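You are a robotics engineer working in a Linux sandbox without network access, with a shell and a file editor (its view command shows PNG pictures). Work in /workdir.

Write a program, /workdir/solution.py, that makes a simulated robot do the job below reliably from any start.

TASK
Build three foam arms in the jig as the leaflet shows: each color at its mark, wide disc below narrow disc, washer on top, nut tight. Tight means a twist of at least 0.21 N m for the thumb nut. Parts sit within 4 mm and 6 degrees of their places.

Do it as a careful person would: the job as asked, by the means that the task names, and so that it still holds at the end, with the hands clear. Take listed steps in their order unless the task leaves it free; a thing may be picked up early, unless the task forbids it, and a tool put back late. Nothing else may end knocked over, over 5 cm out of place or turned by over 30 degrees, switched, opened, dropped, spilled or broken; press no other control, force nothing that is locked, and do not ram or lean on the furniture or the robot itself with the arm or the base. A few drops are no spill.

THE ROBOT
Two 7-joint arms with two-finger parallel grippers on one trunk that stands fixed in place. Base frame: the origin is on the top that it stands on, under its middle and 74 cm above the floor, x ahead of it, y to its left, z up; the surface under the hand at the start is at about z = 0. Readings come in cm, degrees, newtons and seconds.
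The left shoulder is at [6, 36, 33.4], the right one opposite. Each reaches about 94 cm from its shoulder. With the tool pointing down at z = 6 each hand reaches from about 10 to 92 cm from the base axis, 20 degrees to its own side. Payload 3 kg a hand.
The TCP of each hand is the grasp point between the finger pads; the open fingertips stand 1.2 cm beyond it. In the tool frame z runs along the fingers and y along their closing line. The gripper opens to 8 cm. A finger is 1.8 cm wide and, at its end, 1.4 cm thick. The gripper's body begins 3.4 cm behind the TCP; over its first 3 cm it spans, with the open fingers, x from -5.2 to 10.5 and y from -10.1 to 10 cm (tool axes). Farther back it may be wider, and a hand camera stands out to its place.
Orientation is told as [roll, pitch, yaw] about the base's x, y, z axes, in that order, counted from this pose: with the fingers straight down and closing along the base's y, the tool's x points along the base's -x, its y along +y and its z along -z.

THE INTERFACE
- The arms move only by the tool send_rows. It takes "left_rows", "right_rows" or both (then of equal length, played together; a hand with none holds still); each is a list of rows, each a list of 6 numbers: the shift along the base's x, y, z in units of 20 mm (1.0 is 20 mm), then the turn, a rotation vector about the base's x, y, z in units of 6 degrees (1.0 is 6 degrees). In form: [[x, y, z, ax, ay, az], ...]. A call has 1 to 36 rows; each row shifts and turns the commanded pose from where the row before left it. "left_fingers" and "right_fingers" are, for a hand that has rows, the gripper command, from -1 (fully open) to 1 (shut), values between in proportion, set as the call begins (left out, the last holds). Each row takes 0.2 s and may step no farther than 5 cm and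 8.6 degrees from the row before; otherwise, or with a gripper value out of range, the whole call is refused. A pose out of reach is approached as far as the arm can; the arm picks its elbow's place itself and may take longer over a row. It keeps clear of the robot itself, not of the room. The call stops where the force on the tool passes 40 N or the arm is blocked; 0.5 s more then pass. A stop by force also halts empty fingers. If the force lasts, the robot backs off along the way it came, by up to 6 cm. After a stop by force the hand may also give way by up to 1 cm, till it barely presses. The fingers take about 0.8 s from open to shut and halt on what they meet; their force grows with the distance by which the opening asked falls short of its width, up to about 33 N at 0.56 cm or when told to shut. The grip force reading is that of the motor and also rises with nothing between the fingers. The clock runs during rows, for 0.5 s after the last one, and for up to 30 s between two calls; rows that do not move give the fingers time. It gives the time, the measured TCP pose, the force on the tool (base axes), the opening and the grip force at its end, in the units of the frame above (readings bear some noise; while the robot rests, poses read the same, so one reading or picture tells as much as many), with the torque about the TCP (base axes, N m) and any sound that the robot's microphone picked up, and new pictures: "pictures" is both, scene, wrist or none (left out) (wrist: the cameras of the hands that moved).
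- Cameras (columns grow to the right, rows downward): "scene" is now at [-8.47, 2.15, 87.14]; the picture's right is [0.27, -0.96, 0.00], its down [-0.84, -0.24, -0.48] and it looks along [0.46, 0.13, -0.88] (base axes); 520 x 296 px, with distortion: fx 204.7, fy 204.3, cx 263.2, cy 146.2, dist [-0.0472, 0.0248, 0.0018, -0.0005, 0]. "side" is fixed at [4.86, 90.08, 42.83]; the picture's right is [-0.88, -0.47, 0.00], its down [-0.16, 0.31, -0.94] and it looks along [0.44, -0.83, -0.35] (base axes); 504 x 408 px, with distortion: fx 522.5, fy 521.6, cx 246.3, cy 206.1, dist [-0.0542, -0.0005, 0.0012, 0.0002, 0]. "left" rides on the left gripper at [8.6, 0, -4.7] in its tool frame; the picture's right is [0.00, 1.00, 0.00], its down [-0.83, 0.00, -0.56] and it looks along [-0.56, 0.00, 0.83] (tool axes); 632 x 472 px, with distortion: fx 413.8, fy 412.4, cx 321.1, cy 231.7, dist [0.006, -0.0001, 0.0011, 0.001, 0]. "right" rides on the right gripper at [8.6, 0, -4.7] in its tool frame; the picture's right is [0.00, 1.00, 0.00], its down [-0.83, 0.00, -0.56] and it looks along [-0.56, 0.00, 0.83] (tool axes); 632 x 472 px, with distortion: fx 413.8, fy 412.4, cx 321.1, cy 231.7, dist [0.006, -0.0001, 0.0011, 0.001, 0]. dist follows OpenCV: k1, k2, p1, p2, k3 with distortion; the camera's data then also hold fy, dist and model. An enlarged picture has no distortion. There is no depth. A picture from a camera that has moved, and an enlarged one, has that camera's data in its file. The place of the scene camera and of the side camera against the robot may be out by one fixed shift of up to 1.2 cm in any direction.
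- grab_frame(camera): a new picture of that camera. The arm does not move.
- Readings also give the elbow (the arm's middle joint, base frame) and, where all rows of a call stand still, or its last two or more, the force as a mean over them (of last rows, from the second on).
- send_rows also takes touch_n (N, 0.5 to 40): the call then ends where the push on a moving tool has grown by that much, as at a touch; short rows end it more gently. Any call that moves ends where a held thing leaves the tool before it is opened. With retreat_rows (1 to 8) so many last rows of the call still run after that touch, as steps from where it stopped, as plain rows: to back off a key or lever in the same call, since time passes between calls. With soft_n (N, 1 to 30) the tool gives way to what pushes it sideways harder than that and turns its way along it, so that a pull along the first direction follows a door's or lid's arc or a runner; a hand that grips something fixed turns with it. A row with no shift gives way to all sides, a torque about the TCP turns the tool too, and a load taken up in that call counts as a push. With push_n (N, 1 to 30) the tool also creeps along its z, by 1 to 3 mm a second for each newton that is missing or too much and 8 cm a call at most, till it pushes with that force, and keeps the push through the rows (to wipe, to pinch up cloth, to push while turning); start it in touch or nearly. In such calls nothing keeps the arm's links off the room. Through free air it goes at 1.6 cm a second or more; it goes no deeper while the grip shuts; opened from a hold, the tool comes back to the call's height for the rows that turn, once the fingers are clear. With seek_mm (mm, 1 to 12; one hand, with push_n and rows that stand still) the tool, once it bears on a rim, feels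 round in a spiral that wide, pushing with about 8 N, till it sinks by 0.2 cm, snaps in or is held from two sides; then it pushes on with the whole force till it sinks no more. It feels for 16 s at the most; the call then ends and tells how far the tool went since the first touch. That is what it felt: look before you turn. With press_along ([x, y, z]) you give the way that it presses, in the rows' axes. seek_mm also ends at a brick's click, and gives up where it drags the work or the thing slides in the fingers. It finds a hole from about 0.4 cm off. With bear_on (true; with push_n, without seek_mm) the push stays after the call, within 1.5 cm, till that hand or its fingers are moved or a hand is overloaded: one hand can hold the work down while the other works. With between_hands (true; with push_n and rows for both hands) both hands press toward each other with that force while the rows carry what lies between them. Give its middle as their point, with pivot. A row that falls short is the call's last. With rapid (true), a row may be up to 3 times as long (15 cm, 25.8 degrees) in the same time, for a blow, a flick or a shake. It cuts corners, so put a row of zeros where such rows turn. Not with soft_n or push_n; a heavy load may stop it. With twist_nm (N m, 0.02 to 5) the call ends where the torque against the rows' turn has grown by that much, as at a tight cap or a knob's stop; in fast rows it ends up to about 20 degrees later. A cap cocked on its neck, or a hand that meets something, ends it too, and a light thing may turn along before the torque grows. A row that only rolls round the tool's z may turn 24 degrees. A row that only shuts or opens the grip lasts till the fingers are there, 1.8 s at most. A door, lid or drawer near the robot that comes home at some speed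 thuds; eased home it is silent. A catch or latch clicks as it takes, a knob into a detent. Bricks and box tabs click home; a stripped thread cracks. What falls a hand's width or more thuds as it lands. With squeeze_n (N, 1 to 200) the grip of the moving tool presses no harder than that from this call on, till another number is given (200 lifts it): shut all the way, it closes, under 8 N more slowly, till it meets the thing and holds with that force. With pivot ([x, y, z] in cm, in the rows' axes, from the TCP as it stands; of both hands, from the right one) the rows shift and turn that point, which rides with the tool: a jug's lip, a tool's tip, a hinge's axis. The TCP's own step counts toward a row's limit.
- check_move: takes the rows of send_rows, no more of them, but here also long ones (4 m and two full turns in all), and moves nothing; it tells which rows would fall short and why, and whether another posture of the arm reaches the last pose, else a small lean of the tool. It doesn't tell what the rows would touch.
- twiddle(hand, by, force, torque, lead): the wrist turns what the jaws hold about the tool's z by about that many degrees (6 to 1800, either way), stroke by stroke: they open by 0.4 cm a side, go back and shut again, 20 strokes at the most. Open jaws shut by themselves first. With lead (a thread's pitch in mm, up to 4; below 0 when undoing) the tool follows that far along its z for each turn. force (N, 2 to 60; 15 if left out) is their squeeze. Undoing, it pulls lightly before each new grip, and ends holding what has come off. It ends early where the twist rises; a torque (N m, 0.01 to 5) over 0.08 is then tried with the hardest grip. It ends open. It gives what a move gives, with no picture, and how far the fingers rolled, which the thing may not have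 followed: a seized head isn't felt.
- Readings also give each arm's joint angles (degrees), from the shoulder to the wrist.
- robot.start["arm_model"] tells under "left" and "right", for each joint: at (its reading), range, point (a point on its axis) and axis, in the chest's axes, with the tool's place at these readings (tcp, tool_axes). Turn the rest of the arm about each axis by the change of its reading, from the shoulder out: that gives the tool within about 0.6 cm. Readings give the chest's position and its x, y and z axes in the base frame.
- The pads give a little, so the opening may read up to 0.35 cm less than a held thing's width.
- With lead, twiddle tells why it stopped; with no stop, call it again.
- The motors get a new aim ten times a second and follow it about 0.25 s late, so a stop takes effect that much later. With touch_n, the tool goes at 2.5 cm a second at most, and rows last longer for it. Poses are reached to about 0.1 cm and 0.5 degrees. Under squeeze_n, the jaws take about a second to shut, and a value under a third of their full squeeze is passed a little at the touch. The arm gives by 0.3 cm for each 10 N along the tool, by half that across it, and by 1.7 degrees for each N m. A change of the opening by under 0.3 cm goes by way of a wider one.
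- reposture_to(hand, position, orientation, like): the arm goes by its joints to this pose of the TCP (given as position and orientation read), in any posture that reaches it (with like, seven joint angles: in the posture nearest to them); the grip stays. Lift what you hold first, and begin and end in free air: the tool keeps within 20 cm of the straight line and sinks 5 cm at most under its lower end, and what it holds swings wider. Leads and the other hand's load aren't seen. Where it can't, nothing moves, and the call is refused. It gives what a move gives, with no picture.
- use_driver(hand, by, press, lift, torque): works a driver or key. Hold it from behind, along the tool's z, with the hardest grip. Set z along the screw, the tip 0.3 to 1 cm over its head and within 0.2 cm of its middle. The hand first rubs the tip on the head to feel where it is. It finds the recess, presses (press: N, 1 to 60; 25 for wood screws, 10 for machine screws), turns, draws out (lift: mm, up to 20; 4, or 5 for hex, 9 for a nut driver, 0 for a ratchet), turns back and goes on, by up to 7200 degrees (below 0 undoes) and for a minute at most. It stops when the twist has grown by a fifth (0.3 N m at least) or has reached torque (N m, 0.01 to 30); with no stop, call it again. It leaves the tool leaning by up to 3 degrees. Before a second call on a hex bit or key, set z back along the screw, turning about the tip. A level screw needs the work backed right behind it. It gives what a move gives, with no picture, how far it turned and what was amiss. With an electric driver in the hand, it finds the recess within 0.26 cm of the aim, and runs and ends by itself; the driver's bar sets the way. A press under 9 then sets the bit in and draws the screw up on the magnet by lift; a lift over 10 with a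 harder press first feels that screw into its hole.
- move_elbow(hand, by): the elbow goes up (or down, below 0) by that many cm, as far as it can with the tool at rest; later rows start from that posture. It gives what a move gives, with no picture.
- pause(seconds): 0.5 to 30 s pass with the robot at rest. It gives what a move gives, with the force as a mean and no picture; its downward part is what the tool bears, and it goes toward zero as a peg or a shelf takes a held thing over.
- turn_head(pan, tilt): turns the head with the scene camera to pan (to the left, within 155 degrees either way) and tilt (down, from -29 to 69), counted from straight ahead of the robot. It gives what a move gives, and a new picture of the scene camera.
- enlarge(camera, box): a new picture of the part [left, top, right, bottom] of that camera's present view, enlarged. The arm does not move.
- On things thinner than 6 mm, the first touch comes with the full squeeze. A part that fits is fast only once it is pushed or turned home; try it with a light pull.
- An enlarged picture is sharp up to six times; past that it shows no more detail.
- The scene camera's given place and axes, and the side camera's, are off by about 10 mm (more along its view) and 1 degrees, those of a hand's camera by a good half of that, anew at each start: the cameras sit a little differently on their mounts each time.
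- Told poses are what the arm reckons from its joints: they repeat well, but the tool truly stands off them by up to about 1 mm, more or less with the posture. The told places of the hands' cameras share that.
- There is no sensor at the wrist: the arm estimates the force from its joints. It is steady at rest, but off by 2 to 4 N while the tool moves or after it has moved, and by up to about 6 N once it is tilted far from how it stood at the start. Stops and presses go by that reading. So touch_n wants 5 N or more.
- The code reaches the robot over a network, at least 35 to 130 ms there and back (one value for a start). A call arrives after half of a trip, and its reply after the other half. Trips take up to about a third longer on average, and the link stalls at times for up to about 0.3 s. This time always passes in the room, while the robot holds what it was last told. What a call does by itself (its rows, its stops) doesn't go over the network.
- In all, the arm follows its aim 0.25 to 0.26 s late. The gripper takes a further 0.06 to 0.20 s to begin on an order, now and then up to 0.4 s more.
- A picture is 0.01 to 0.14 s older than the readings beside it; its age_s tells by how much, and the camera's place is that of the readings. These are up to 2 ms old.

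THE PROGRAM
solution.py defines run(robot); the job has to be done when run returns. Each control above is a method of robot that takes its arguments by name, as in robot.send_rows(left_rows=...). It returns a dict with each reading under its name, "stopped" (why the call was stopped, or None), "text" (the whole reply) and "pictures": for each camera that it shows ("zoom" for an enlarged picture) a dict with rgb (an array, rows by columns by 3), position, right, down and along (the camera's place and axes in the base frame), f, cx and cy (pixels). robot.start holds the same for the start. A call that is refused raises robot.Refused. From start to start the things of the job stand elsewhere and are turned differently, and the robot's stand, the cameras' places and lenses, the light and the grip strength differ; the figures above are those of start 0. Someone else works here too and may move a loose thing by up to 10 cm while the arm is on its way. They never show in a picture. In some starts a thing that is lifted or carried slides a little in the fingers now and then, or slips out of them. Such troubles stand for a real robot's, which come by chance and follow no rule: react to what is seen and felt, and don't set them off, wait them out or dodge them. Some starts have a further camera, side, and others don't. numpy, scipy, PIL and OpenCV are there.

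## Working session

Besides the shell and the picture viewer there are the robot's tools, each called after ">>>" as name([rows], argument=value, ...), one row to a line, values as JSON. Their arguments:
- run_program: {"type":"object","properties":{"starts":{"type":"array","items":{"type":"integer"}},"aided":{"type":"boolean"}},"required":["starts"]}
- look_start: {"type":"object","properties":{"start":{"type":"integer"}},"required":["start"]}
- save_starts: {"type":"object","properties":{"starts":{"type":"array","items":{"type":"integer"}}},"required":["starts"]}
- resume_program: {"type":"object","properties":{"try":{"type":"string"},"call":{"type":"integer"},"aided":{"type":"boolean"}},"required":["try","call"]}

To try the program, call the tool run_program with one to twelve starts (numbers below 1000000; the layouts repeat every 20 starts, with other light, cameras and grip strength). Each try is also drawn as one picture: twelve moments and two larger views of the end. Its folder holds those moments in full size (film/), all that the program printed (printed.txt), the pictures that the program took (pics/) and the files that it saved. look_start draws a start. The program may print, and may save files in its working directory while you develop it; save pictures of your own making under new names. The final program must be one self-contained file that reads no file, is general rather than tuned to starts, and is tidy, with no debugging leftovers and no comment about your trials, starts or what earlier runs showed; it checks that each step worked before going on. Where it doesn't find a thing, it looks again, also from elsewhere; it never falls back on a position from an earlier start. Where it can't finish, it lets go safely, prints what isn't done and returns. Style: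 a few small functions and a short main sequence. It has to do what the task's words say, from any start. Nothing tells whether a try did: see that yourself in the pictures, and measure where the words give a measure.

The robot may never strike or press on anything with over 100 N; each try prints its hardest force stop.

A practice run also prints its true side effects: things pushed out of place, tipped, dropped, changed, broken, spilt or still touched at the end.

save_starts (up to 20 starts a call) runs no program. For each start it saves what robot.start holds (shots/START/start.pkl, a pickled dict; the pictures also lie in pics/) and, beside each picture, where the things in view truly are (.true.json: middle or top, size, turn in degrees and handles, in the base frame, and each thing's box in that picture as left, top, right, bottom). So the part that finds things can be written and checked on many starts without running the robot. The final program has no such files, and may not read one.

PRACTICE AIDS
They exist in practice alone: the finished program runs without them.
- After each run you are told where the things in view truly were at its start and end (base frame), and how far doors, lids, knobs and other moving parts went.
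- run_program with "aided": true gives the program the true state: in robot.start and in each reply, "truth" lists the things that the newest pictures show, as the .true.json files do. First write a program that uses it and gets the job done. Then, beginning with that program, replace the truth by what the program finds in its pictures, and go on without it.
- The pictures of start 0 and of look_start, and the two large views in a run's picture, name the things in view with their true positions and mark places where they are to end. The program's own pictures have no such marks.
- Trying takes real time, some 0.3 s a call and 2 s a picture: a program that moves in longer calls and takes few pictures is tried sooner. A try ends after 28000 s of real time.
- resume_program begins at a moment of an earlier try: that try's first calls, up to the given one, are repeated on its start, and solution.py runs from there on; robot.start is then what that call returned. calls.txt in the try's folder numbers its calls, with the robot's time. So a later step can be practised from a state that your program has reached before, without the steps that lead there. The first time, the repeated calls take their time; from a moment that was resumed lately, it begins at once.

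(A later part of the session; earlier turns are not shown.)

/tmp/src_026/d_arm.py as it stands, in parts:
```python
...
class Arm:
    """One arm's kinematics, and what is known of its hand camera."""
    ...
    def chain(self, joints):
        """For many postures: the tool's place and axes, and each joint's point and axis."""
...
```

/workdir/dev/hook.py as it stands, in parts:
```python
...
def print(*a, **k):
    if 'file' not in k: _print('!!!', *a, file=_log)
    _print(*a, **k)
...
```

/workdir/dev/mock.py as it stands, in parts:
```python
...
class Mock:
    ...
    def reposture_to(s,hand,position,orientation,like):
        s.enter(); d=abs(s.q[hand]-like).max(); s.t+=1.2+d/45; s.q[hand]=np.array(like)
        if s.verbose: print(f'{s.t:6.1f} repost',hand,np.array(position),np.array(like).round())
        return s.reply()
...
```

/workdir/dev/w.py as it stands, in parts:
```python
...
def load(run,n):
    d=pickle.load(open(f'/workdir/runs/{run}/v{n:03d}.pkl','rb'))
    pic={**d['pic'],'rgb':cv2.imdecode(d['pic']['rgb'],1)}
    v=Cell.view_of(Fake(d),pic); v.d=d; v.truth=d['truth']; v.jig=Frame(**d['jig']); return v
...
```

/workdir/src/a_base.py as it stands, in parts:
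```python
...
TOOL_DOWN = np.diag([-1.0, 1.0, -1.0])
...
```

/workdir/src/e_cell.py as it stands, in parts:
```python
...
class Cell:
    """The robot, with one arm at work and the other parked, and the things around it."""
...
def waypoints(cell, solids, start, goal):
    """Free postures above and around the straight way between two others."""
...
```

```bash
cd /workdir && sed -n 380,720p src/f_*.py; cat dev/h_flip.py; cat dev/u3.py
```

```text
    finally:
        pose = pose_in(cell.now, cell.other(empty).name)
        withdraw(cell, empty)
        cell.held = in_fingers(nut, *pose)


# ---------------------------------------------------------------- putting in place

THREADED = 0.72  # how far a part must be over the tip before it is let go


def holding_at(held, centre, axes):
    """The tool pose that brings a held part to a pose."""
    tool = axes @ held.axes.T
    return centre - tool @ held.centre, tool


def ways_into_socket(held, seat):
    for yaw, height in itertools.product(range(0, 360, 90), (HOVER + 5, HOVER - 4)):
        place, axes = holding_at(held, seat.centre, turn(UP * yaw) @ seat.axes)
        yield Route(height < HOVER, axes, [np.r_[place[:2], height], place, place - 5 * axes[:, 2]])


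def ways_onto_spindle(held, seat):
    """Down to where a part is let go: as near its seat as there is room for the hand."""
    lowest = TIP_TOP + 0.1 if seat.kind == 'nut' else seat.centre[2] + 0.15
    highest = TIP_TOP + ROUND[seat.kind][1] / 2 - THREADED + 0.2
    for yaw, height in itertools.product(range(0, 360, 15), np.arange(lowest, highest, 0.4)):
        place, axes = holding_at(held, np.r_[seat.centre[:2], height], turn(UP * yaw))
        yield Route(height - lowest, axes, [np.r_[place[:2], HOVER], place])


def plan_placing(cell, arm, held, colour, step):
    """The route on which an arm can put a part in its place with a given grasp, or None."""
    seat, opening, askew = cell.seated(colour, step), opening_for(held.kind), angle(held.axis, -UP)
    if step == 'spindle':
        return choose(cell, ways_into_socket(held, seat), opening, [arm]) if arm.name == 'right' else None
    if step == 'nut' and (askew > 5 or abs(held.centre[0]) > 0.25 or held.centre[2] > 1.1):
        return None
    if step == 'washer' and held.centre[2] > 1.3:  # hardly held
        return None
    return choose(cell, ways_onto_spindle(held, seat), opening, [arm], colour, wound=step == 'nut')


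def carry_over(cell, colour, step):
    """Takes the held part over its place, measuring it again there; gives the route on from there."""
    for _ in range(3):
        if step == 'nut' and angle(cell.held.axis, UP) < 25:
            turn_over(cell)
        route, planned = plan_placing(cell, cell.arm, cell.held, colour, step), cell.held
        if route is None:
            break
        travel(cell, cell.arm, route.joints)
        (watch_spindle if step == 'spindle' else measure_held)(cell)
        change = cell.held.into(planned.centre, planned.axes)
        if np.linalg.norm(turn_of(change.axes)) < 3 and np.linalg.norm(change.centre) < 0.3:
            return planned.out_of(route.stops[1], route.axes)
    lay_down(cell)
    raise Setback(f'the {planned.kind} lay badly in the fingers')


def let_go(cell):
    opening, cell.held = opening_for(cell.held.kind), None
    cell.grip(opening)


def ways_into_rack(cell):
    """To the free slots of the spindles' rack, the farthest from the robot preferred."""
    for slot, roll in itertools.product(cell.slots, range(0, 360, 90)):
        if all(np.linalg.norm(part.centre - slot.centre) > 3 for part in cell.loose):
            place, axes = holding_at(cell.held, slot.centre + 0.1 * UP, slot.axes @ turn(UP * roll))
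            yield Route(-slot.centre[0] / 2, axes, [np.r_[place[:2], HOVER], place])


def ways_onto_board(cell):
    """To free spots of the board, with the held part as flat as the hand allows."""
    spots = np.array([cell.jig.point(x, y, 2) for x in range(-14, 15, 2) for y in range(-31, 32, 2)])
    room = gaps(cell.obstacles(cell.arm) + floors(cell.jig)[:1], spots[:, None], np.zeros(1))
    merit = room - 0.06 * np.linalg.norm(spots - cell.jig.point(4, 0, 2), axis=1)
    for spot, yaw, lean in itertools.product(np.argsort(-merit)[:24:3], range(0, 360, 30), (0, 15, 30)):
        axis = pointing_down(yaw) @ cell.held.axis
        flat = unit(axis * ([1, 1, 0] if cell.held.kind == 'spindle' else UP))
        axes = turn(unit(np.cross(axis, flat)) * max(angle(axis, flat) - lean, 0)) @ pointing_down(yaw)
        part = cell.held.out_of(np.zeros(3), axes)
        for spare in (0.15, 0.5, 1.0):
            place = np.r_[(spots[spot] - part.centre)[:2], BOARD_TOP + spare - part.bottom()]
            yield Route(lean / 8 + 2 * spare - merit[spot], axes, [np.r_[place[:2], HOVER], place])


def lay_down(cell):
    """Puts the held part down where it can be grasped better."""
    kind = cell.held.kind
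    route = ((kind == 'spindle' and choose(cell, ways_into_rack(cell), opening_for(kind), [cell.arm]))
             or choose(cell, ways_onto_board(cell), opening_for(kind), [cell.arm]))
    if not route:
        raise Setback(f'there is no room to put the {kind} down')
    travel(cell, cell.arm, route.joints)
    cell.move(route.stops[1], route.axes, step=0.6, touch_n=9)
    let_go(cell)
    rise(cell)


def press(cell, force, rows=6, **options):
    cell.rows([STILL] * rows, push_n=force, press_along=[0, 0, -1], **options)


def held_height(cell):
    return cell.held.out_of(*cell.pose()).centre[2]


def line_up(cell, centre, axes):
    """Brings the held part to a pose exactly."""
    for _ in range(2):
        cell.go(*holding_at(cell.held, centre, axes))


def push_home(cell, seat):
    """Presses the held spindle into its socket, and tells whether its foot is well inside."""
    mouth = seat.centre + UP * (SOCKET_TOP - PLATE_TOP)
    cell.go(*holding_at(cell.held, mouth + 1.5 * UP, seat.axes))
    watch_spindle(cell)
    line_up(cell, mouth + 0.3 * UP, seat.axes)
    sought = False
    for _ in range(6):
        before = held_height(cell)
        press(cell, 14, 10)
        if before - held_height(cell) < 0.1:
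            if held_height(cell) < mouth[2] - 0.7 or sought:
                break
            press(cell, 12, 3, seek_mm=4)
            sought = True
        if held_height(cell) < seat.centre[2] + 0.12:
            break
    watch_spindle(cell)
    return held_height(cell) < mouth[2] - 1.6


def plug_in(cell, colour, step):
    """Stands the held spindle in its socket; where the square foot catches, it is turned a little."""
    for twist in (0, 5, -10, 15, -20, 10):
        if push_home(cell, carry_over(cell, colour, step)):
            let_go(cell)
            place, axes = cell.pose()
            cell.go(place - 5 * axes[:, 2], axes)
            return cell.grip(8)
        rise(cell)
        cell.held = cell.held.moved(0, twist * cell.held.axis)
    raise Setback('the spindle did not go into its socket')


def sight_stack(cell, view, colour, step):
    """The part of a step as seen on its spindle: at its seat's height, a nut anywhere on the thread."""
    part = cell.seated(colour, step)
    if cell.held:
        view.hide(cell.held.out_of(*cell.pose()).surface())
    if step != 'nut':
        return fit_part(view, part, LEVEL_SHIFTS / 2, [], NEAR_SEARCH)
    part.centre[:2] = tip_of(cell, view, colour, 'narrow {} disc')[:2]
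    guesses = [part.moved(UP * lift, np.zeros(3)) for lift in (0, 0.5, 1.0)]
    return best_of([fit_part(view, guess, np.diag([0.06, 0.06, 0.3]), [], NEAR_SEARCH) for guess in guesses])


def tip_of(cell, view, colour, step):
    """Where a spindle's tip is, by the part of a step and the socket under it."""
    part, seat = sight_stack(cell, view, colour, step), cell.seated(colour, step)
    lean = (part.centre - seat.centre) * (part.share > 0.45)
    return np.r_[(seat.centre + lean * (1.3 if 'wide' in step or step == 'spindle' else 1))[:2], TIP_TOP]


def feel_for_tip(cell, centre, axes):
    """Lowers the held part onto the tip, then ever farther around it; tells whether it sank."""
    way = unit(np.cross(UP, cell.pose()[1][:, 1]))
    around = [turn(UP * bearing) @ way * radius
              for radius in (0.18, 0.34) for bearing in (0, 180, 60, 240, 120, 300)]
    for offset in [0, *around, 0]:
        line_up(cell, centre + offset + 0.35 * UP, axes)
        place, hand = cell.pose()
        cell.move(place - UP * (held_height(cell) - centre[2] + THREADED), hand, step=0.15, touch_n=9)
        if held_height(cell) < centre[2] - THREADED * (0.5 if cell.held.kind == 'nut' else 0.7):
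            return True
    return False


def slide_on(cell, colour, step):
    """Puts the held disc, washer or nut over the tip, lowers it and lets it go."""
    goal = carry_over(cell, colour, step)
    tip = tip_of(cell, cell.look(), colour, cell.stacks[colour][-1])
    sank = feel_for_tip(cell, tip + UP * ROUND[goal.kind][1] / 2, goal.axes)
    if not sank and step != 'nut':  # a nut is never lifted off: once on, it would draw the spindle out
        rise(cell)
        lay_down(cell)
        raise Setback(f'the {goal.kind} did not go onto the spindle')
    if held_height(cell) > goal.centre[2] + 0.2 and step != 'nut':
        place, axes = cell.pose()
        cell.move(place + UP * (goal.centre[2] - held_height(cell)), axes, step=0.4, touch_n=7)
    let_go(cell)
    rise(cell)


def pictures_of(cell, point):
    """Pictures of a point over the jig: from where the hand is, then from other sides."""
    yield cell.look()
    rise(cell)
    for headings in ((0, 30, -30), (60, -60, 90, -90), (-60, -90, -120, 180, 150, 120)):
        yield look_from(cell, point, 22, 30, headings, [cell.arm])


def check_stack(cell, colour, step):
    """The part of a step as seen on its spindle, or None; notes what the stack holds."""
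    seat = cell.seated(colour, step)
    if step not in cell.stacks[colour]:
        cell.stacks[colour].append(step)
    for view in pictures_of(cell, seat.centre):
        if view.shows(view.project(seat.surface())).mean() > 0.6:
            part = sight_stack(cell, view, colour, step)
            if part.share > 0.55 and np.linalg.norm((part.centre - seat.centre)[:2]) < 0.5:
                return part
    cell.stacks[colour].pop()
    return None


# ---------------------------------------------------------------- tightening

STROKE_ROWS, ROW_ROLL = 12, 23.9
NUT_DEPTH, LIGHT_GRIP, LAST_TURN = 0.85, 10, 9  # cm beyond the TCP, N, degrees


def roll(cell, share, **options):
    """Rolls the hand by a share of a stroke; a positive one tightens."""
    cell.rows([np.r_[0, 0, 0, cell.pose()[1][:, 2] * share * ROW_ROLL / 6]] * STROKE_ROWS, **options)


def take_nut(cell, centre, axes, squeeze):
    """Closes the upright hand on the nut on its spindle."""
    cell.go(centre + NUT_DEPTH * UP, swing(axes[:, 2], -UP) @ axes, opening=opening_for('nut'))
    close_on(cell, 'nut', squeeze)


def run_down(cell, centre, axes):
    """Spins the nut down its thread with a light grip, which slips once the nut is seated."""
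    heights = np.arange(centre[2], STEPS['nut'], -THREAD_LEAD * STROKE_ROWS * ROW_ROLL / 360)
    for stroke, height in enumerate(heights):
        take_nut(cell, np.r_[centre[:2], height], axes, LIGHT_GRIP)
        roll(cell, 1, **({} if stroke else {'push_n': 4}))
        cell.grip(opening_for('nut'))
        roll(cell, -1 if height > heights[-1] else -0.5)


def twist_home(cell, centre):
    """Turns the nut on with a hard grip until the wrist feels it tight, and then a little farther."""
    seat = np.r_[centre[:2], STEPS['nut']]
    for torque in np.linspace(0.29, 0.24, 10):  # ever less, since a weak grip slips first
        take_nut(cell, seat, cell.pose()[1], 200)
        cell.call('twiddle', hand=cell.arm.name, by=150, force=33, torque=torque, lead=10 * THREAD_LEAD)
        if 'rose to the torque' in cell.now['text']:
            take_nut(cell, seat, cell.pose()[1], 200)
            return roll(cell, LAST_TURN / (STROKE_ROWS * ROW_ROLL))
    raise Setback('the nut did not come tight')


def tighten(cell, colour, nut):
    """Turns a nut that was seen on its spindle until it is tight, and checks that it is down."""
    route = plan_placing(cell, cell.arm, Part('nut', NUT_DEPTH * UP, TOOL_DOWN), colour, 'nut')
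    if route is None:
        raise Setback('there is no room to turn the nut')
    travel(cell, cell.arm, route.joints)
    run_down(cell, nut.centre, route.axes)
    twist_home(cell, nut.centre)
    cell.grip(opening_for('nut'))
    rise(cell)
    nut = check_stack(cell, colour, 'nut')
    if nut is None or nut.centre[2] > STEPS['nut'] + 0.25:
        raise Setback('the nut is not down on its washer')


# ---------------------------------------------------------------- the job

PATIENCE = 500  # seconds for one step


def put_on(cell, colour, step):
    """Brings one part to its place, unless an earlier try has left it there, and checks it."""
    part = not cell.held and cell.begun == (colour, step) and check_stack(cell, colour, step)
    if not part:
        if not cell.held:
            pick(cell, colour, step)
        (plug_in if step == 'spindle' else slide_on)(cell, colour, step)
        part = check_stack(cell, colour, step)
    if not part:
        raise Setback(f'the {step.format(colour)} was not seen in its place')
    if step == 'nut':
        tighten(cell, colour, part)
    rise(cell)


def insist(cell, action, *arguments, tries=10):
    """Does a step, and after a setback lifts the hand and tries again."""
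    deadline = cell.now['clock'] + PATIENCE
    for left in range(tries, 0, -1):
        try:
            return action(cell, *arguments)
        except Setback as setback:
            print(f'At {cell.now["clock"]:.0f} s: {setback}.')
            if left == 1 or cell.now['clock'] > deadline:
                raise
        with contextlib.suppress(Setback):
            rise(cell)
            if cell.held is None:
                cell.grip(8)


def clear_hands(cell):
    """Puts down what is still held and parks the working arm."""
    if cell.held:
        lay_down(cell)
    rise(cell)
    travel(cell, cell.arm, cell.arm.parked)


def run(robot):
    cell, to_do = Cell(robot), [(colour, step) for step in STEPS for colour in COLOURS]
    try:
        for arm in reversed(cell.arms):
            insist(cell, calibrate, arm, tries=5)
        insist(cell, calibrate_outlook, tries=3)
        insist(cell, survey, tries=3)
        for step, colour in itertools.product(STEPS, cell.marks):
            insist(cell, put_on, colour, step)
            to_do.remove((colour, step))
    except Setback:
        print('Not done:', ', '.join(f'{colour} {step.replace(" {}", "")}' for colour, step in to_do))
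    with contextlib.suppress(Setback):
        insist(cell, clear_hands, tries=3)


# ---- experiment: one nut is flipped or dropped again and again, and has to be brought upright over its place
def _tn(cell, near):
    T = [t for t in _G['truth'] if 'nut' in t['name']]
    if not T: return None
    t = min(T, key=lambda t: np.linalg.norm(np.array(t['centre']) - near)); return np.array(t['centre']) - cell.jig.origin, t['tilt']
_turn_over = turn_over
def turn_over(cell):
    L('FLIP begin', cell.arm.name, cell.held.centre, cell.held.axis); _turn_over(cell); L('FLIP end', cell.arm.name, cell.held.centre, cell.held.axis)
def _ready(cell):
    if not cell.held: pick(cell, 'blue', 'nut')
    carry_over(cell, 'blue', 'nut')
    L('READY', cell.arm.name, cell.held.centre, _tn(cell, cell.pose()[0]))
def _go(robot):
    global take_stock, measure_held
    cell = Cell(robot)
    for arm in reversed(cell.arms): insist(cell, calibrate, arm, tries=5)
    insist(cell, survey, tries=3)
    cell.stacks = {'green': list(STEPS), 'pink': list(STEPS), 'blue': list(STEPS)[:-1]}
    rng = np.random.default_rng(int(robot.start['pictures']['scene']['f'] * 1000))
    insist(cell, _ready)
    others = [p.centre for p in cell.loose if p.kind == 'nut']; stock = take_stock
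    def take_stock(cell, view):
        stock(cell, view); drop()
    def drop():
        for p in cell.loose:
            if p.kind == 'nut' and any(np.linalg.norm(p.centre - o) < 1 for o in others): p.kind = 'washer'
    drop()
    for k in range(5):
        if k in (0, 3):
            real, measure_held = measure_held, lambda c: None
            cell.held = cell.held.moved(0, X * 180); L('FORCE'); _turn_over(cell); cell.held = cell.held.moved(0, X * 180)
            measure_held = real; measure_held(cell); lay_down(cell)
        else:
            spot = cell.jig.point(rng.choice([-10, 9]), rng.uniform(-10, 8), 24)
            r = choose(cell, [Route(0, pointing_down(y), [spot, spot]) for y in range(0, 360, 30)], 8, [cell.arm])
            if r is None: continue
            travel(cell, cell.arm, r.joints); cell.held = None; cell.grip(8); robot.pause(seconds=2); robot.grab_frame(camera='scene')
            L('DROP', [(np.array(t['centre']) - cell.jig.origin, t['tilt']) for t in _G['truth'] if 'nut' in t['name'] and all(np.linalg.norm(t['centre'] - o) > 1 for o in others)])
        insist(cell, _ready, tries=4)
    clear_hands(cell)
_run = _go
exec(open('/workdir/dev/st.py').read())
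for run in ('027_start102','027_start97','027_start98'):
  for hand in('left','right'):
    for lean in (0,20,-20):
        f=sorted(glob.glob(f'runs/{run}/state*.pkl'))[-1]
        m,cell=cell_at(run,int(f[-8:-4]),q=PARKED[hand],hand=hand); cell.robot=m
        r=choose(cell,[Route(0,pointing_down(y),[cell.jig.point(x,-10,24)]*2) for y in range(0,360,30) for x in (-11,8)],8,[cell.arm]); m.q[hand]=r.joints; cell.now=m.reply()
        cell.held=Part('nut',np.array([0,0,.7]),turn(Y*lean)); giver=cell.arm
        globals()['measure_held']=lambda c:None
        out=[]
        def tv(c,arm,goal):
            if arm is not c.arm: tv(c,c.arm,c.arm.parked); c.arm=arm
            if abs(goal-c.joints()).max()<1: return
            w=way_to(c,goal); out.append('%s%d %s'%(arm.name[0],len(w),np.round(goal).astype(int).tolist() if goal is not arm.parked else 'park')); m.q[arm.name]=goal.copy(); c.now=m.reply()
        def mv(s,place,axes,**k):
            q,ok=s.arm.solve(place[None],axes[None],s.joints()[None],20); out.append('' if ok[0] else 'UNREACHED'); m.q[s.arm.name]=q[0]; s.now=m.reply()
        globals()['travel']=tv; Cell.move=mv; Cell.go=mv; Cell.grip=lambda *a,**k:None; globals()['close_on']=lambda *a:None
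        try: turn_over(cell); r=plan_placing(cell,cell.arm,cell.held,'pink','nut')
        except Setback as e: out.append(str(e))
        print(run[-3:],hand,lean,' '.join(filter(None,out)),cell.arm.name,np.round(cell.held.centre,2),np.round(cell.held.axis,2),r is not None)
```

```bash
cd /workdir && ls runs | tail -20; grep -n "refused\|no way" runs/029_*/printed.txt | head -30; cat dev/st.py; cat dev/hook.py; cat dev/lg.sh
```

```text
026_start95
027_start100
027_start101
027_start102
027_start103
027_start104
027_start105
027_start106
027_start107
027_start96
027_start97
027_start98
027_start99
028_start96
029_start102
029_start86
029_start90
029_start92
029_start97
029_start98
runs/029_start86/printed.txt:1:At 178 s: reposture_to was refused: it found no way there; nothing moved.
runs/029_start86/printed.txt:2:At 179 s: reposture_to was refused: it found no way there; nothing moved.
runs/029_start86/printed.txt:3:At 180 s: reposture_to was refused: it found no way there; nothing moved.
runs/029_start86/printed.txt:4:At 181 s: reposture_to was refused: it found no way there; nothing moved.
runs/029_start86/printed.txt:26:    raise Setback(f'{control} was refused: {refusal}') from None
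runs/029_start86/printed.txt:27:<run_path>.Setback: reposture_to was refused: it found no way there; nothing moved
runs/029_start90/printed.txt:1:At 244 s: reposture_to was refused: it found no way there; nothing moved.
runs/029_start90/printed.txt:2:At 245 s: reposture_to was refused: it found no way there; nothing moved.
runs/029_start90/printed.txt:3:At 246 s: reposture_to was refused: it found no way there; nothing moved.
runs/029_start90/printed.txt:4:At 247 s: reposture_to was refused: it found no way there; nothing moved.
runs/029_start90/printed.txt:26:    raise Setback(f'{control} was refused: {refusal}') from None
runs/029_start90/printed.txt:27:<run_path>.Setback: reposture_to was refused: it found no way there; nothing moved
runs/029_start92/printed.txt:3:At 418 s: reposture_to was refused: it found no way there; nothing moved.
runs/029_start92/printed.txt:4:At 419 s: reposture_to was refused: it found no way there; nothing moved.
runs/029_start92/printed.txt:5:At 420 s: reposture_to was refused: it found no way there; nothing moved.
runs/029_start92/printed.txt:6:At 421 s: reposture_to was refused: it found no way there; nothing moved.
runs/029_start92/printed.txt:28:    raise Setback(f'{control} was refused: {refusal}') from None
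runs/029_start92/printed.txt:29:<run_path>.Setback: reposture_to was refused: it found no way there; nothing moved
runs/029_start98/printed.txt:1:At 181 s: reposture_to was refused: it found no way there; nothing moved.
runs/029_start98/printed.txt:2:At 182 s: reposture_to was refused: it found no way there; nothing moved.
runs/029_start98/printed.txt:3:At 183 s: reposture_to was refused: it found no way there; nothing moved.
runs/029_start98/printed.txt:4:At 184 s: reposture_to was refused: it found no way there; nothing moved.
runs/029_start98/printed.txt:26:    raise Setback(f'{control} was refused: {refusal}') from None
runs/029_start98/printed.txt:27:<run_path>.Setback: reposture_to was refused: it found no way there; nothing moved
"""load a hook state into a Cell on the mock robot"""
import sys; _argv=sys.argv; sys.argv=sys.argv[:1]
exec(open('/workdir/dev/mock.py').read().split("if __name__")[0]); sys.argv=_argv
import re
def unplain(x):
    if isinstance(x,tuple) and len(x)==2 and isinstance(x[0],str) and x[0] in('Part','Frame','Arm','View'):
        o=object.__new__(globals()[x[0]]); o.__dict__.update(unplain(x[1])); return o
    if isinstance(x,dict): return {k:unplain(v) for k,v in x.items()}
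    if isinstance(x,list): return [unplain(v) for v in x]
    return x
def cell_at(run,call,q=None,hand='right'):
    s=int(run.split('start')[1])%20; m=Mock(s); cell=Cell(m)
    f=max(f for f in glob.glob(f'runs/{run}/state*.pkl') if int(f[-8:-4])<=call)
    cell.__dict__.update(unplain(pickle.load(open(f,'rb')))); cell.arm=[a for a in cell.arms if a.name==hand][0]
    for a in cell.arms: a.parked=np.array(PARKED[a.name],float); m.q[a.name]=a.parked.copy()
    if q is None:
        for l in open(f'runs/{run}/log.txt'):
            k=re.search(r'#(\d+) \S+ (\w) .* q \[(.*?)\]',l)
            if k and int(k[1])<=call and k[2]==hand[0]: q=k[3].split()
    m.q[hand]=np.array(q,float); cell.now=m.reply(); return m,cell


# ================= dev hook
import pickle as _pk, time as _tm, traceback as _tb
np.set_printoptions(precision=2, suppress=True, linewidth=220)
_log = open('log.txt', 'w', buffering=1)
_G = {'n': 0, 'truth': [], 'cell': None, 'calls': 0, 'pic': 0}
def L(*a): print('%6.1f' % (_G['cell'].now['clock'] if _G['cell'] else 0), *a, file=_log)
def _kind(n): return 'spindle' if 'spindle' in n else n.replace('foam ', '').replace('thick ', '').replace('thumb ', '')
def _err(p):
    T = [t for t in _G['truth'] if _kind(t['name']) == p.kind]
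    if not T: return ''
    t = min(T, key=lambda t: np.linalg.norm(p.centre - t['centre']))
    return 'ERR %s truetilt %s' % (p.centre - t['centre'], t['tilt'])
def P(p): return 'None' if p is None else '%s %s tilt %.1f sh %.2f %s' % (p.kind, p.centre, p.tilt, p.share, _err(p))
class _R:
    def __init__(s, r): s.r = r; s.start = r.start; s.Refused = r.Refused
    def __getattr__(s, name):
        def f(**k):
            _G['calls'] += 1
            try: o = getattr(s.r, name)(**k)
            except s.r.Refused as e: L('REFUSED', name, {a: np.round(b, 1) if isinstance(b, list) else b for a, b in k.items() if 'rows' not in a}); raise
            if o.get('truth'): _G['truth'] = o['truth']
            if name not in ('grab_frame', 'enlarge'):
                c = _G['cell']; h = c.arm.name
                extra = [l for l in o['text'].split('\n') if not l.startswith(('left_', 'right_', 'clock', 'chest', 'head pan')) and 'joints allow' not in l]
                opt = {a: (round(b, 2) if isinstance(b, float) else b) for a, b in k.items() if a.split('_')[-1] not in ('rows', 'position', 'orientation', 'like', 'hand', 'along')}
                print('%6.1f    #%d' % (o['clock'], _G['calls']), name[:6], h[0], len(k.get(h + '_rows', [])), opt, o[h + '_position'], 'q', np.round(o[h + '_joint angles']).astype(int), 'F', o[h + '_contact_force'], 'Mz', o[h + '_moment'][2], 'w', o[h + '_grip_width'], *extra, file=_log)
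                if 'like' in k and abs(np.array(k['like']) - o[h + '_joint angles'])[[1, 3, 5]].max() > 5: L('!! posture differs', np.round(k['like']))
            return o
        return f
_view_of = Cell.view_of
def _vo(self, picture):
    v = _view_of(self, picture); _G['pic'] += 1; v.n = _G['pic']; _G['view'] = v
    _pk.dump(dict(pic={**picture, 'rgb': cv2.imencode('.png', picture['rgb'])[1]}, mount=self.arm.mount, cast=self.arm.cast, pose=self.pose(), width=self.reading('grip_width'), hand=self.arm.name, held=self.held and vars(self.held), jig=vars(self.arm.jig or self.jig), truth=_G['truth'], call=_G['calls']), open('v%03d.pkl' % v.n, 'wb'))
    return v
Cell.view_of = _vo
_fits = []
def _wrap(name, show):
    f = globals()[name]
    def g(*a, **k):
        t = _tm.process_time()
        try: o = f(*a, **k)
        except Setback: L(name, 'raised; last view', _G['pic']); raise
        L(name, show(o, *a), 'cpu %.1f' % (_tm.process_time() - t)); return o
    globals()[name] = g
def _rec(tag, view, *parts):
    _fits.append((tag, view.n, [p and vars(p) for p in parts])); _pk.dump(_fits, open('fits.pkl', 'wb')); return 'v%d' % view.n
_wrap('identify', lambda o, v, jig, kind, point, *a: '%s %s %s -> %s' % (_rec('identify', v, o), kind, point, P(o)))
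_wrap('refit', lambda o, v, p: '%s %s moved %s' % (_rec('refit', v, o, p), P(o), o and o.centre - p.centre))
_wrap('sight_stack', lambda o, c, v, col, step: '%s %s off %s' % (_rec('stack', v, o), P(o), o.centre - c.seated(col, step).centre))
_across = Cell.look_across
def _la(self, point, radius):
    reply = self.robot.enlarge(camera='left', box=self.outlook.area(point, radius)); picture = reply['pictures']['zoom']
    v = View(picture, self.outlook.mount, self.outlook.cast); _G['pic'] += 1; v.n = _G['pic']; _G['view'] = v
    _pk.dump(dict(pic={**picture, 'rgb': cv2.imencode('.png', picture['rgb'])[1]}, mount=self.outlook.mount, cast=self.outlook.cast, pose=self.pose(), width=8, hand='watch', held=vars(self.held or Part('nut', UP, np.eye(3))), jig=vars(self.arm.jig or self.jig), truth=_G['truth'], call=_G['calls']), open('v%03d.pkl' % v.n, 'wb'))
    return v
Cell.look_across = _la
_wrap('calibrate_outlook', lambda o, c: 'v%d %s' % (_G['pic'], c.outlook.mount - c.arms[1].mount))
_wrap('watch_spindle', lambda o, c: '%s %s intool %s %s %s' % (_rec('watch', _G['view'], c.held.out_of(*c.pose())), P(c.held.out_of(*c.pose())), c.held.centre, c.held.axis, c.held.axes[1, :2]))
_wrap('measure_held', lambda o, c: '%s %s intool %s %s' % (_rec('held', _G['view'], c.held.out_of(*c.pose())), P(c.held.out_of(*c.pose())), c.held.centre, c.held.axis))
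_wrap('calibrate', lambda o, c, arm: '%s %s %.2f mount %s cast %s %s' % (arm.name, arm.jig.origin, arm.jig.yaw, arm.mount, arm.cast, c.marks))
_wrap('survey', lambda o, c: '%s %s' % (c.leaflet, sorted(p.kind for p in c.loose)))
_put_on = put_on
def put_on(cell, colour, step):
    L('=====', colour, step, 'call', _G['calls'])
    state = {k: v for k, v in vars(cell).items() if k not in ('robot', 'now', 'tried')}
    try: _pk.dump(_plain(state), open('state%04d.pkl' % _G['calls'], 'wb'))
    except Exception as e: L('no state', e)
    return _put_on(cell, colour, step)
def _plain(x):
    if isinstance(x, (Part, Frame, Arm, View)): return (type(x).__name__, _plain(vars(x)))
    if isinstance(x, dict): return {k: _plain(v) for k, v in x.items()}
    if isinstance(x, list): return [_plain(v) for v in x]
    return x
_init = Cell.__init__
def _ci(self, robot): _init(self, robot); _G['cell'] = self
Cell.__init__ = _ci
_print = print
def print(*a, **k):
    if 'file' not in k: _print('!!!', *a, file=_log)
    _print(*a, **k)
_run = run
def run(robot):
    try: _run(_R(robot))
    except Exception: print(_tb.format_exc())
    L('END cpu %.0f calls %d' % (_tm.process_time(), _G['calls']))
#!/bin/bash
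# lg.sh run t0 t1 [grep-v pattern]: compact log between two clock times
awk -v a=$2 -v b=$3 '{t=($1=="!!!")?$3:$1} t+0>=a && t+0<=b' /workdir/runs/$1/log.txt | sed -e "s/np.float64//g; s/'squeeze_n': 200, //; s/'//g; s/send_r/r/; s/ cpu [0-9.]*//; s/  */ /g; s/left_fingers/f/; s/right_fingers/f/; s/the commanded pose.*//; s/measure_held/held/; s/truetilt/tt/; s/ {}//" | grep -vE "${4:-zzzz}" | if [ -z "$Q" ]; then sed -E 's/ q \[[^]]*\]//'; else cat; fi | cut -c1-${W:-175}
```

```bash
cd /workdir && Q=1 W=220 bash dev/lg.sh 029_start86 155 185; grep -h -B1 REFUSED runs/02[0-7]*/log.txt | cut -c1-260 | head -40
```

```text
 155.6 #123 r r 5 [45.94, -3.94, 24.02] q [-30 2 69 132 -3 47 -94] F [0.0, 0.3, 0.2] Mz 0.18 w 2.69
 155.6 held v77 nut [46.02 -3.92 23.31] tilt 1.1 sh 0.78 ERR [0.02 0.08 0.01] tt 180 intool [ 0.04 -0.07 0.71] [-0.02 -0. 1. ]
 155.6 FLIP begin right [ 0.04 -0.07 0.71] [-0.02 -0. 1. ]
 161.6 #125 repost r 0 [43.98, -0.01, 36.0] q [ 20 -8 5 146 110 74 -6] F [1.3, 0.4, -0.9] Mz 0.06 w 2.69
 161.6 held v78 nut [43.96 0.76 36.1 ] tilt 88.7 sh 0.74 ERR [ 0.06 0.06 -0. ] tt 90 intool [0.08 0.06 0.77] [-0.04 -0. 1. ]
 166.6 #127 repost l 0 [44.15, 10.55, 35.93] q [ 15 -11 -7 151 95 86 -95] F [-0.3, -1.3, 1.0] Mz 0.35 w 4.44
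 167.6 #128 r l 2 {f: -0.1} [44.06, 5.5, 35.91] q [ 19 -9 -2 149 102 81 -95] F [-1.6, -0.1, 2.1] Mz 0.14 w 4.44
 169.8 #129 r l 7 {touch_n: 9} [44.08, 1.5, 36.09] q [ 21 -7 1 146 107 78 -96] F [-0.2, -0.5, 1.6] Mz 0.32 w 4.44
 171.4 #130 r l 1 {f: 1.0} [44.04, 1.49, 36.12] q [ 21 -7 1 146 107 78 -96] F [-1.9, -0.7, 2.5] Mz 0.3 w 2.73
 172.4 #131 r r 1 {f: -0.1} [44.01, 0.0, 36.06] q [ 20 -8 5 146 110 74 -6] F [0.7, 1.2, 0.0] Mz 0.14 w 4.41
 173.3 #132 r r 2 [44.04, -9.02, 36.05] q [ 18 -12 -7 151 98 81 -4] F [0.9, 1.1, 0.0] Mz 0.05 w 4.41
 176.4 #133 repost r 0 [32.89, -36.05, 72.97] q [ 0 -30 0 85 0 125 0] F [0.9, -0.3, 0.4] Mz 0.21 w 4.41
 176.4 FLIP end left [0.07 0. 0.73] [-0.01 -0. -1. ]
 176.4 REFUSED reposture_to {hand: left, position: array([36., 5., 24.]), orientation: array([-0.2, -0.3, 45.1]), like: array([ 46.1, -12.4, 0. , 147.5, -0.5, 44.7, 91.5])}
 177.5 #135 r l 2 [40.75, 2.95, 39.61] q [ 21 -18 1 152 106 76 -91] F [-0.3, -1.2, 1.3] Mz 0.17 w 2.73
!!! At 178 s: reposture_to was refused: it found no way there; nothing moved.
 177.5 REFUSED reposture_to {hand: left, position: array([36., 5., 24.]), orientation: array([-0.2, -0.3, 45.1]), like: array([ 46.1, -12.4, 0. , 147.5, -0.5, 44.7, 91.5])}
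 178.6 #137 r l 2 [37.67, 4.26, 43.18] q [ 19 -29 3 156 106 76 -84] F [-0.4, -0.9, 1.5] Mz 0.11 w 2.73
!!! At 179 s: reposture_to was refused: it found no way there; nothing moved.
 178.6 REFUSED reposture_to {hand: left, position: array([36., 5., 24.]), orientation: array([-0.2, -0.3, 45.1]), like: array([ 46.1, -12.4, 0. , 147.5, -0.5, 44.7, 91.5])}
 179.7 #139 r l 2 [34.51, 5.79, 46.8] q [ 19 -40 3 160 104 74 -77] F [0.5, -0.7, 2.1] Mz 0.0 w 2.73
!!! At 180 s: reposture_to was refused: it found no way there; nothing moved.
 179.7 REFUSED reposture_to {hand: left, position: array([36., 5., 24.]), orientation: array([-0.2, -0.3, 45.1]), like: array([ 46.1, -12.4, 0. , 147.5, -0.5, 44.7, 91.5])}
 180.8 #141 r l 2 [37.61, 4.13, 43.19] q [ 19 -29 3 156 106 76 -84] F [0.2, -0.9, 1.9] Mz 0.19 w 2.73
!!! At 181 s: reposture_to was refused: it found no way there; nothing moved.
 180.8 END calls 141
 103.8 measure_held v62 spindle [36.65 40.03 23.56] tilt 89.3 sh 0.90  intool [0.77 0.12 0.33] [ 0.98  0.01 -0.18] cpu 0.0
 103.8 REFUSED reposture_to {'hand': 'right', 'position': array([25.6, 36.3, 45.4]), 'orientation': array([53.6, 17.9, 40.8]), 'like': array([56.6, 29.4,  9.7, 72.4, 52.4, 73.5, 19.3])}
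--
 105.2 ===== green spindle call 92
 105.2 REFUSED reposture_to {'hand': 'right', 'position': array([35.8, 23.6, 29. ]), 'orientation': array([  2.4,  79.4, -87.5]), 'like': array([ 55.8,  13.4,   2.5, 122.8, 132.4,  44.4,  30.4])}
--
 139.3 measure_held v68 spindle [36.97 39.91 23.52] tilt 88.4 sh 0.88  intool [0.65 0.   0.35] [ 0.98  0.   -0.2 ] cpu 0.1
 139.3 REFUSED reposture_to {'hand': 'right', 'position': array([36. , 14.5, 29. ]), 'orientation': array([  1.4,  78.6, -88.7]), 'like': array([ 47.2,   2.6,   4.2, 137.5, 127.1,  49.8,  31. ])}
--
 126.1 measure_held v58 spindle [36.88 39.94 23.49] tilt 88.6 sh 0.89 ERR [-0.02  0.04  0.09] truetilt 90 intool [0.65 0.02 0.24] [ 0.98  0.   -0.19] cpu 0.1
 126.1 REFUSED reposture_to {'hand': 'right', 'position': array([23.2, 35.7, 48.6]), 'orientation': array([53.4, 18.1, 42.2]), 'like': array([52.5, 27.3, 17.2, 72.4, 48.5, 73.7, 22.9])}
--
 127.6 ===== green spindle call 88
 127.6 REFUSED reposture_to {'hand': 'right', 'position': array([36. , 23.7, 29. ]), 'orientation': array([  1.5,  79. , -88.5]), 'like': array([ 55.7,  13.6,   2.5, 122.4, 131.9,  43.9,  31.1])}
--
 318.6    #230 repost l 0 {} [15.89, 62.87, 45.31] q [  -1  -67  -49  131  -16  108 -100] F [0.6, -1.3, 1.5] Mz 0.11 w 6.24
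 318.6 REFUSED reposture_to {'hand': 'right', 'position': array([44.1,  1.2, 24. ]), 'orientation': array([ -0.,  -0., 150.]), 'like': array([  36.5,    4.1,    7.8,  128.1,   -0.7,   47.9, -105.2])}
```

```bash
cd /workdir && sed -n 128,136p runs/029_start86/calls.txt | cut -c1-200; sed -n 1,60p dev/mock.py; cat dev/build.sh; ls shots | head -30
```

```text
128 167.6 s send_rows
129 169.8 s send_rows
130 171.4 s send_rows
131 172.4 s send_rows
132 173.3 s send_rows
133 176.4 s reposture_to
134 177.5 s send_rows
135 178.6 s send_rows
136 179.7 s send_rows
"""kinematic mock + truth vision, to debug planner and logic"""
import sys,glob,json,pickle,time,copy,os
import numpy as np
os.chdir('/workdir')
exec(''.join(open(f).read() for f in sorted(glob.glob('/workdir/src/[a-f]_*.py'))))
np.set_printoptions(precision=1,suppress=True,linewidth=220)
def kind_of(n): return 'spindle' if 'spindle' in n else n.replace('foam ','').replace('thick ','').replace('thumb ','')
def truth(s):
    seen={}
    for f in glob.glob(f'shots/{s}/pics/*.true.json'):
        for t in json.load(open(f))['things']: seen[(t['name'],tuple(t['centre']))]=t
    T=list(seen.values()); sp=[t for t in T if 'spindle' in t['name']]
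    jx=max(t['centre'][0] for t in sp)-2; jy=sp[0]['centre'][1]-25
    parts=[]
    for t in T:
        c=np.array(t['centre'],float)
        if 'leaflet' in t['name']: leaf=Frame(np.array([c[0]-9.6,c[1],0]),0); continue
        k=kind_of(t['name'])
        if k=='spindle': ax=lying_axes(-Y)
        else:
            d=c[:2]-[jx,jy]; e=abs(d)-[17,35]; out=np.zeros(3); i=np.argmin(abs(e)); out[i]=np.sign(d[i])
            ax=turn(np.cross(UP,out)*t['tilt'])
        parts.append(Part(k,c,ax,1.0))
    return Frame(np.array([jx+1,jy,0.]),0),leaf,parts
class Mock:
    class Refused(Exception): pass
    def __init__(s,n,verbose=False):
        s.start=pickle.load(open(f'shots/{n}/start.pkl','rb')); s.jig,s.leaf,s.parts=truth(n)
        s.arms={h:Arm(s.start,h) for h in('left','right')}
        s.q={h:s.arms[h].rest.copy() for h in s.arms}; s.w={h:8. for h in s.arms}; s.held={h:None for h in s.arms}
        s.t=0; s.verbose=verbose; s.cpu=time.process_time(); s.cpus=[]; s.log=[]; s.calls=0
    def pose(s,h):
        p,R=s.arms[h].chain(s.q[h][None])[:2]; return p[0],R[0]
    def enter(s):
        d=time.process_time()-s.cpu; s.t+=d+.1; s.cpus.append(d); s.calls+=1
    def reply(s,text=''):
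        r={'stopped':None,'text':text,'clock':s.t,'pictures':{}}
        for h in s.arms:
            p,R=s.pose(h); r[h+'_position']=p.tolist(); r[h+'_orientation']=Rotation.from_matrix(R@TOOL_DOWN).as_euler('xyz',degrees=True).tolist()
            r[h+'_grip_width']=s.w[h]; r[h+'_joint angles']=s.q[h].tolist(); r[h+'_contact_force']=[0,0,0]; r[h+'_moment']=[0,0,0]
            if s.held[h]:
                part,rel=s.held[h]; n=rel.out_of(p,R); part.centre,part.axes=n.centre,n.axes
        s.cpu=time.process_time(); return r
    def reposture_to(s,hand,position,orientation,like):
        s.enter(); d=abs(s.q[hand]-like).max(); s.t+=1.2+d/45; s.q[hand]=np.array(like)
        if s.verbose: print(f'{s.t:6.1f} repost',hand,np.array(position),np.array(like).round())
        return s.reply()
    def step_to(s,h,p,R):
        q,ok=s.arms[h].solve(p[None],R[None],s.q[h][None],12); s.q[h]=q[0]
        if not ok[0]: print('   !! row not reached',h,p,q[0])
    def send_rows(s,**k):
        s.enter(); h='left' if 'left_rows' in k else 'right'; rows=np.array(k[h+'_rows']); assert 1<=len(rows)<=36
        p,R=s.pose(h)
        if h+'_fingers' in k:
            w=(1-k[h+'_fingers'])*4; assert -1<=k[h+'_fingers']<=1; s.t+=.6
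            if w>s.w[h]+.05 and s.held[h]:
                part=s.held[h][0]; s.held[h]=None
                if np.linalg.norm((part.centre-s.jig.origin)[0])<1 and part.centre[2]>9:
                    st=[x for x in STEPS if x.split(' {} ')[0]==part.kind.split()[0]][0]
                    if s.verbose or part.tilt>2: print('   released',part.kind,part.centre,'tilt %.0f'%part.tilt)
#!/bin/bash
# build.sh [hook files] : solution.py = src/* (+ dev hooks)
cd /workdir; cat src/[a-f]_*.py "$@" > solution.py
0
1
10
11
12
13
14
15
16
17
18
19
2
3
4
5
6
7
8
9
```

```bash
cd /workdir && cat > dev/h_ref.py <<'EOF'


def run(robot):
    import pickle
    np.set_printoptions(precision=0, suppress=True, linewidth=200)
    arm = Arm(pickle.load(open('/workdir/shots/6/start.pkl', 'rb')), 'left')
    print('range', arm.low, arm.high)
    now = robot.start
    q0 = np.array(now['left_joint angles'], float)
    goal = np.array([46.1, -12.4, 0., 147.5, -0.5, 44.7, 91.5])
    def to(q):
        (place,), (axes,) = arm.chain(np.array(q, float)[None])[:2]
        o = Rotation.from_matrix(axes @ TOOL_DOWN).as_euler('xyz', degrees=True)
        try:
            r = robot.reposture_to(hand='left', position=place.tolist(), orientation=o.tolist(), like=list(map(float, q)))
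            return True
        except robot.Refused as e:
            return False
    def trial(name, *qs):
        done = [q0]; res = []
        for q in qs:
            ok = to(q); res.append(ok)
            if not ok: break
            done.append(q)
        back = [to(q) for q in done[-2::-1]]
        print(name, res, 'back', back, [np.array(q) for q in qs])
    trial('direct', goal)
    trial('mid', (q0 + goal) / 2, goal)
    trial('thirds', q0 + (goal - q0) / 3, q0 + (goal - q0) * 2 / 3, goal)
    trial('q7 last', np.r_[goal[:6], q0[6]], goal)
    trial('q7 first', np.r_[q0[:6], goal[6]], goal)
    trial('parked', arm.parked, goal)
    cell = Cell.__new__(Cell); cell.arm = arm; cell.held = None; cell.random = np.random.default_rng(0)
    W = waypoints(cell, [], q0, goal)
    cost = (abs(W - q0).max(1) + 40) ** 1.3 + (abs(W - goal).max(1) + 40) ** 1.3
    for i in np.argsort(cost)[:6]:
        print(arm.chain(W[i][None])[0][0], end=' '); trial('way', W[i], goal)
EOF
bash dev/build.sh dev/h_ref.py
```

```text
(no output)
```

>>> resume_program(try="029_start86", call=133)

```text
start 86: the program ran to its end; ended at 311 s after 44 calls; force stops 0; side effects: arms nut2 is still touched; picture: runs/030_start86/film.png
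truly, at the start (base frame, cm): arm spindle middle [24.0, 30.0, 3.6], turned 89.0 degrees; wide green foam disc middle [24.2, -24.7, 2.5], turned -123.0 degrees; narrow green foam disc middle [44.0, -15.0, 2.5], turned -173.0 degrees; thick washer middle [45.2, 37.8, 1.6], turned 170.0 degrees; arm spindle middle [30.5, 30.0, 3.6], turned 89.0 degrees; wide blue foam disc middle [36.0, -15.6, 2.5], turned 77.0 degrees; narrow blue foam disc middle [48.8, -28.6, 2.5], turned -49.0 degrees; thick washer middle [49.2, 21.9, 1.6], turned 2.0 degrees; arm spindle middle [37.0, 30.0, 3.6], turned 89.0 degrees; wide pink foam disc middle [33.0, -30.8, 2.2], turned -4.0 degrees; narrow pink foam disc middle [21.5, -9.3, 2.5], turned 47.0 degrees; thick washer middle [49.2, 16.9, 1.6], turned 178.0 degrees; thumb nut middle [21.5, 9.9, 1.9], turned -122.0 degrees; thumb nut middle [26.7, 7.1, 1.9], turned -36.0 degrees; thumb nut middle [26.8, -0.8, 1.9], turned 34.0 degrees; foam arm leaflet middle [63.4, 9.5, 13.3], turned -89.0 degrees
truly, at the end (base frame, cm): arm spindle middle [24.0, 30.0, 3.6], turned 89.0 degrees; wide green foam disc middle [24.2, -24.7, 2.5], turned -123.0 degrees; narrow green foam disc middle [44.0, -15.0, 2.5], turned -173.0 degrees; thick washer middle [45.2, 37.8, 1.6], turned 170.0 degrees; arm spindle middle [30.5, 30.0, 3.6], turned 89.0 degrees; wide blue foam disc middle [36.0, -15.6, 2.5], turned 77.0 degrees; narrow blue foam disc middle [48.8, -28.6, 2.5], turned -49.0 degrees; thick washer middle [49.2, 21.9, 1.6], turned 2.0 degrees; arm spindle middle [37.0, 30.0, 3.6], turned 89.0 degrees; wide pink foam disc middle [33.0, -30.8, 2.2], turned -4.0 degrees; narrow pink foam disc middle [21.5, -9.3, 2.5], turned 47.0 degrees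; thick washer middle [49.2, 16.9, 1.6], turned 178.0 degrees; thumb nut middle [21.5, 9.9, 1.9], turned -123.0 degrees; thumb nut middle [26.7, 7.1, 1.9], turned -36.0 degrees; thumb nut middle [43.9, 0.8, 35.9], turned 179.0 degrees; foam arm leaflet middle [63.4, 9.5, 13.3], turned -89.0 degrees
range [-164.  -99. -164.    6. -164.  -33. -209.] [164.  99. 164. 174. 164. 179. 119.]
direct [False] back [] [array([ 46., -12.,   0., 148.,  -0.,  45.,  92.])]
mid [True, True] back [True, True] [array([ 34., -10.,   0., 147.,  53.,  61.,  -2.]), array([ 46., -12.,   0., 148.,  -0.,  45.,  92.])]
thirds [True, True, True] back [True, True, True] [array([ 30.,  -9.,   1., 147.,  71.,  67., -33.]), array([ 38., -11.,   0., 147.,  35.,  56.,  29.]), array([ 46., -12.,   0., 148.,  -0.,  45.,  92.])]
q7 last [True, True] back [True, True] [array([ 46., -12.,   0., 148.,  -0.,  45., -96.]), array([ 46., -12.,   0., 148.,  -0.,  45.,  92.])]
q7 first [False] back [] [array([ 21.,  -7.,   1., 146., 107.,  78.,  92.]), array([ 46., -12.,   0., 148.,  -0.,  45.,  92.])]
parked [True, True] back [True, True] [array([  -1.,  -67.,  -49.,  131.,  -16.,  108., -100.]), array([ 46., -12.,   0., 148.,  -0.,  45.,  92.])]
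[40. 12. 32.] way [True, True] back [True, True] [array([ 34., -14., -14., 139.,  40.,  75.,   0.]), array([ 46., -12.,   0., 148.,  -0.,  45.,  92.])]
[32. -1. 48.] way [True, True] back [True, True] [array([ 36., -27.,  -1., 138.,  64.,  73.,  -5.]), array([ 46., -12.,   0., 148.,  -0.,  45.,  92.])]
[33.  5. 48.] way [True, True] back [True, True] [array([ 25., -30.,   0., 140.,  62.,  82.,  -8.]), array([ 46., -12.,   0., 148.,  -0.,  45.,  92.])]
[33.  9. 48.] way [True, True] back [True, True] [array([ 23., -34.,  -4., 141.,  58.,  88.,  -8.]), array([ 46., -12.,   0., 148.,  -0.,  45.,  92.])]
[28.  7. 44.] way [True, True] back [True, True] [array([ 27., -41.,  -1., 151.,  61.,  81.,  -9.]), array([ 46., -12.,   0., 148.,  -0.,  45.,  92.])]
[26. -5. 42.] way [True, True] back [True, True] [array([ 41., -29.,   6., 147.,  73.,  62.,  -9.]), array([ 46., -12.,   0., 148.,  -0.,  45.,  92.])]
```

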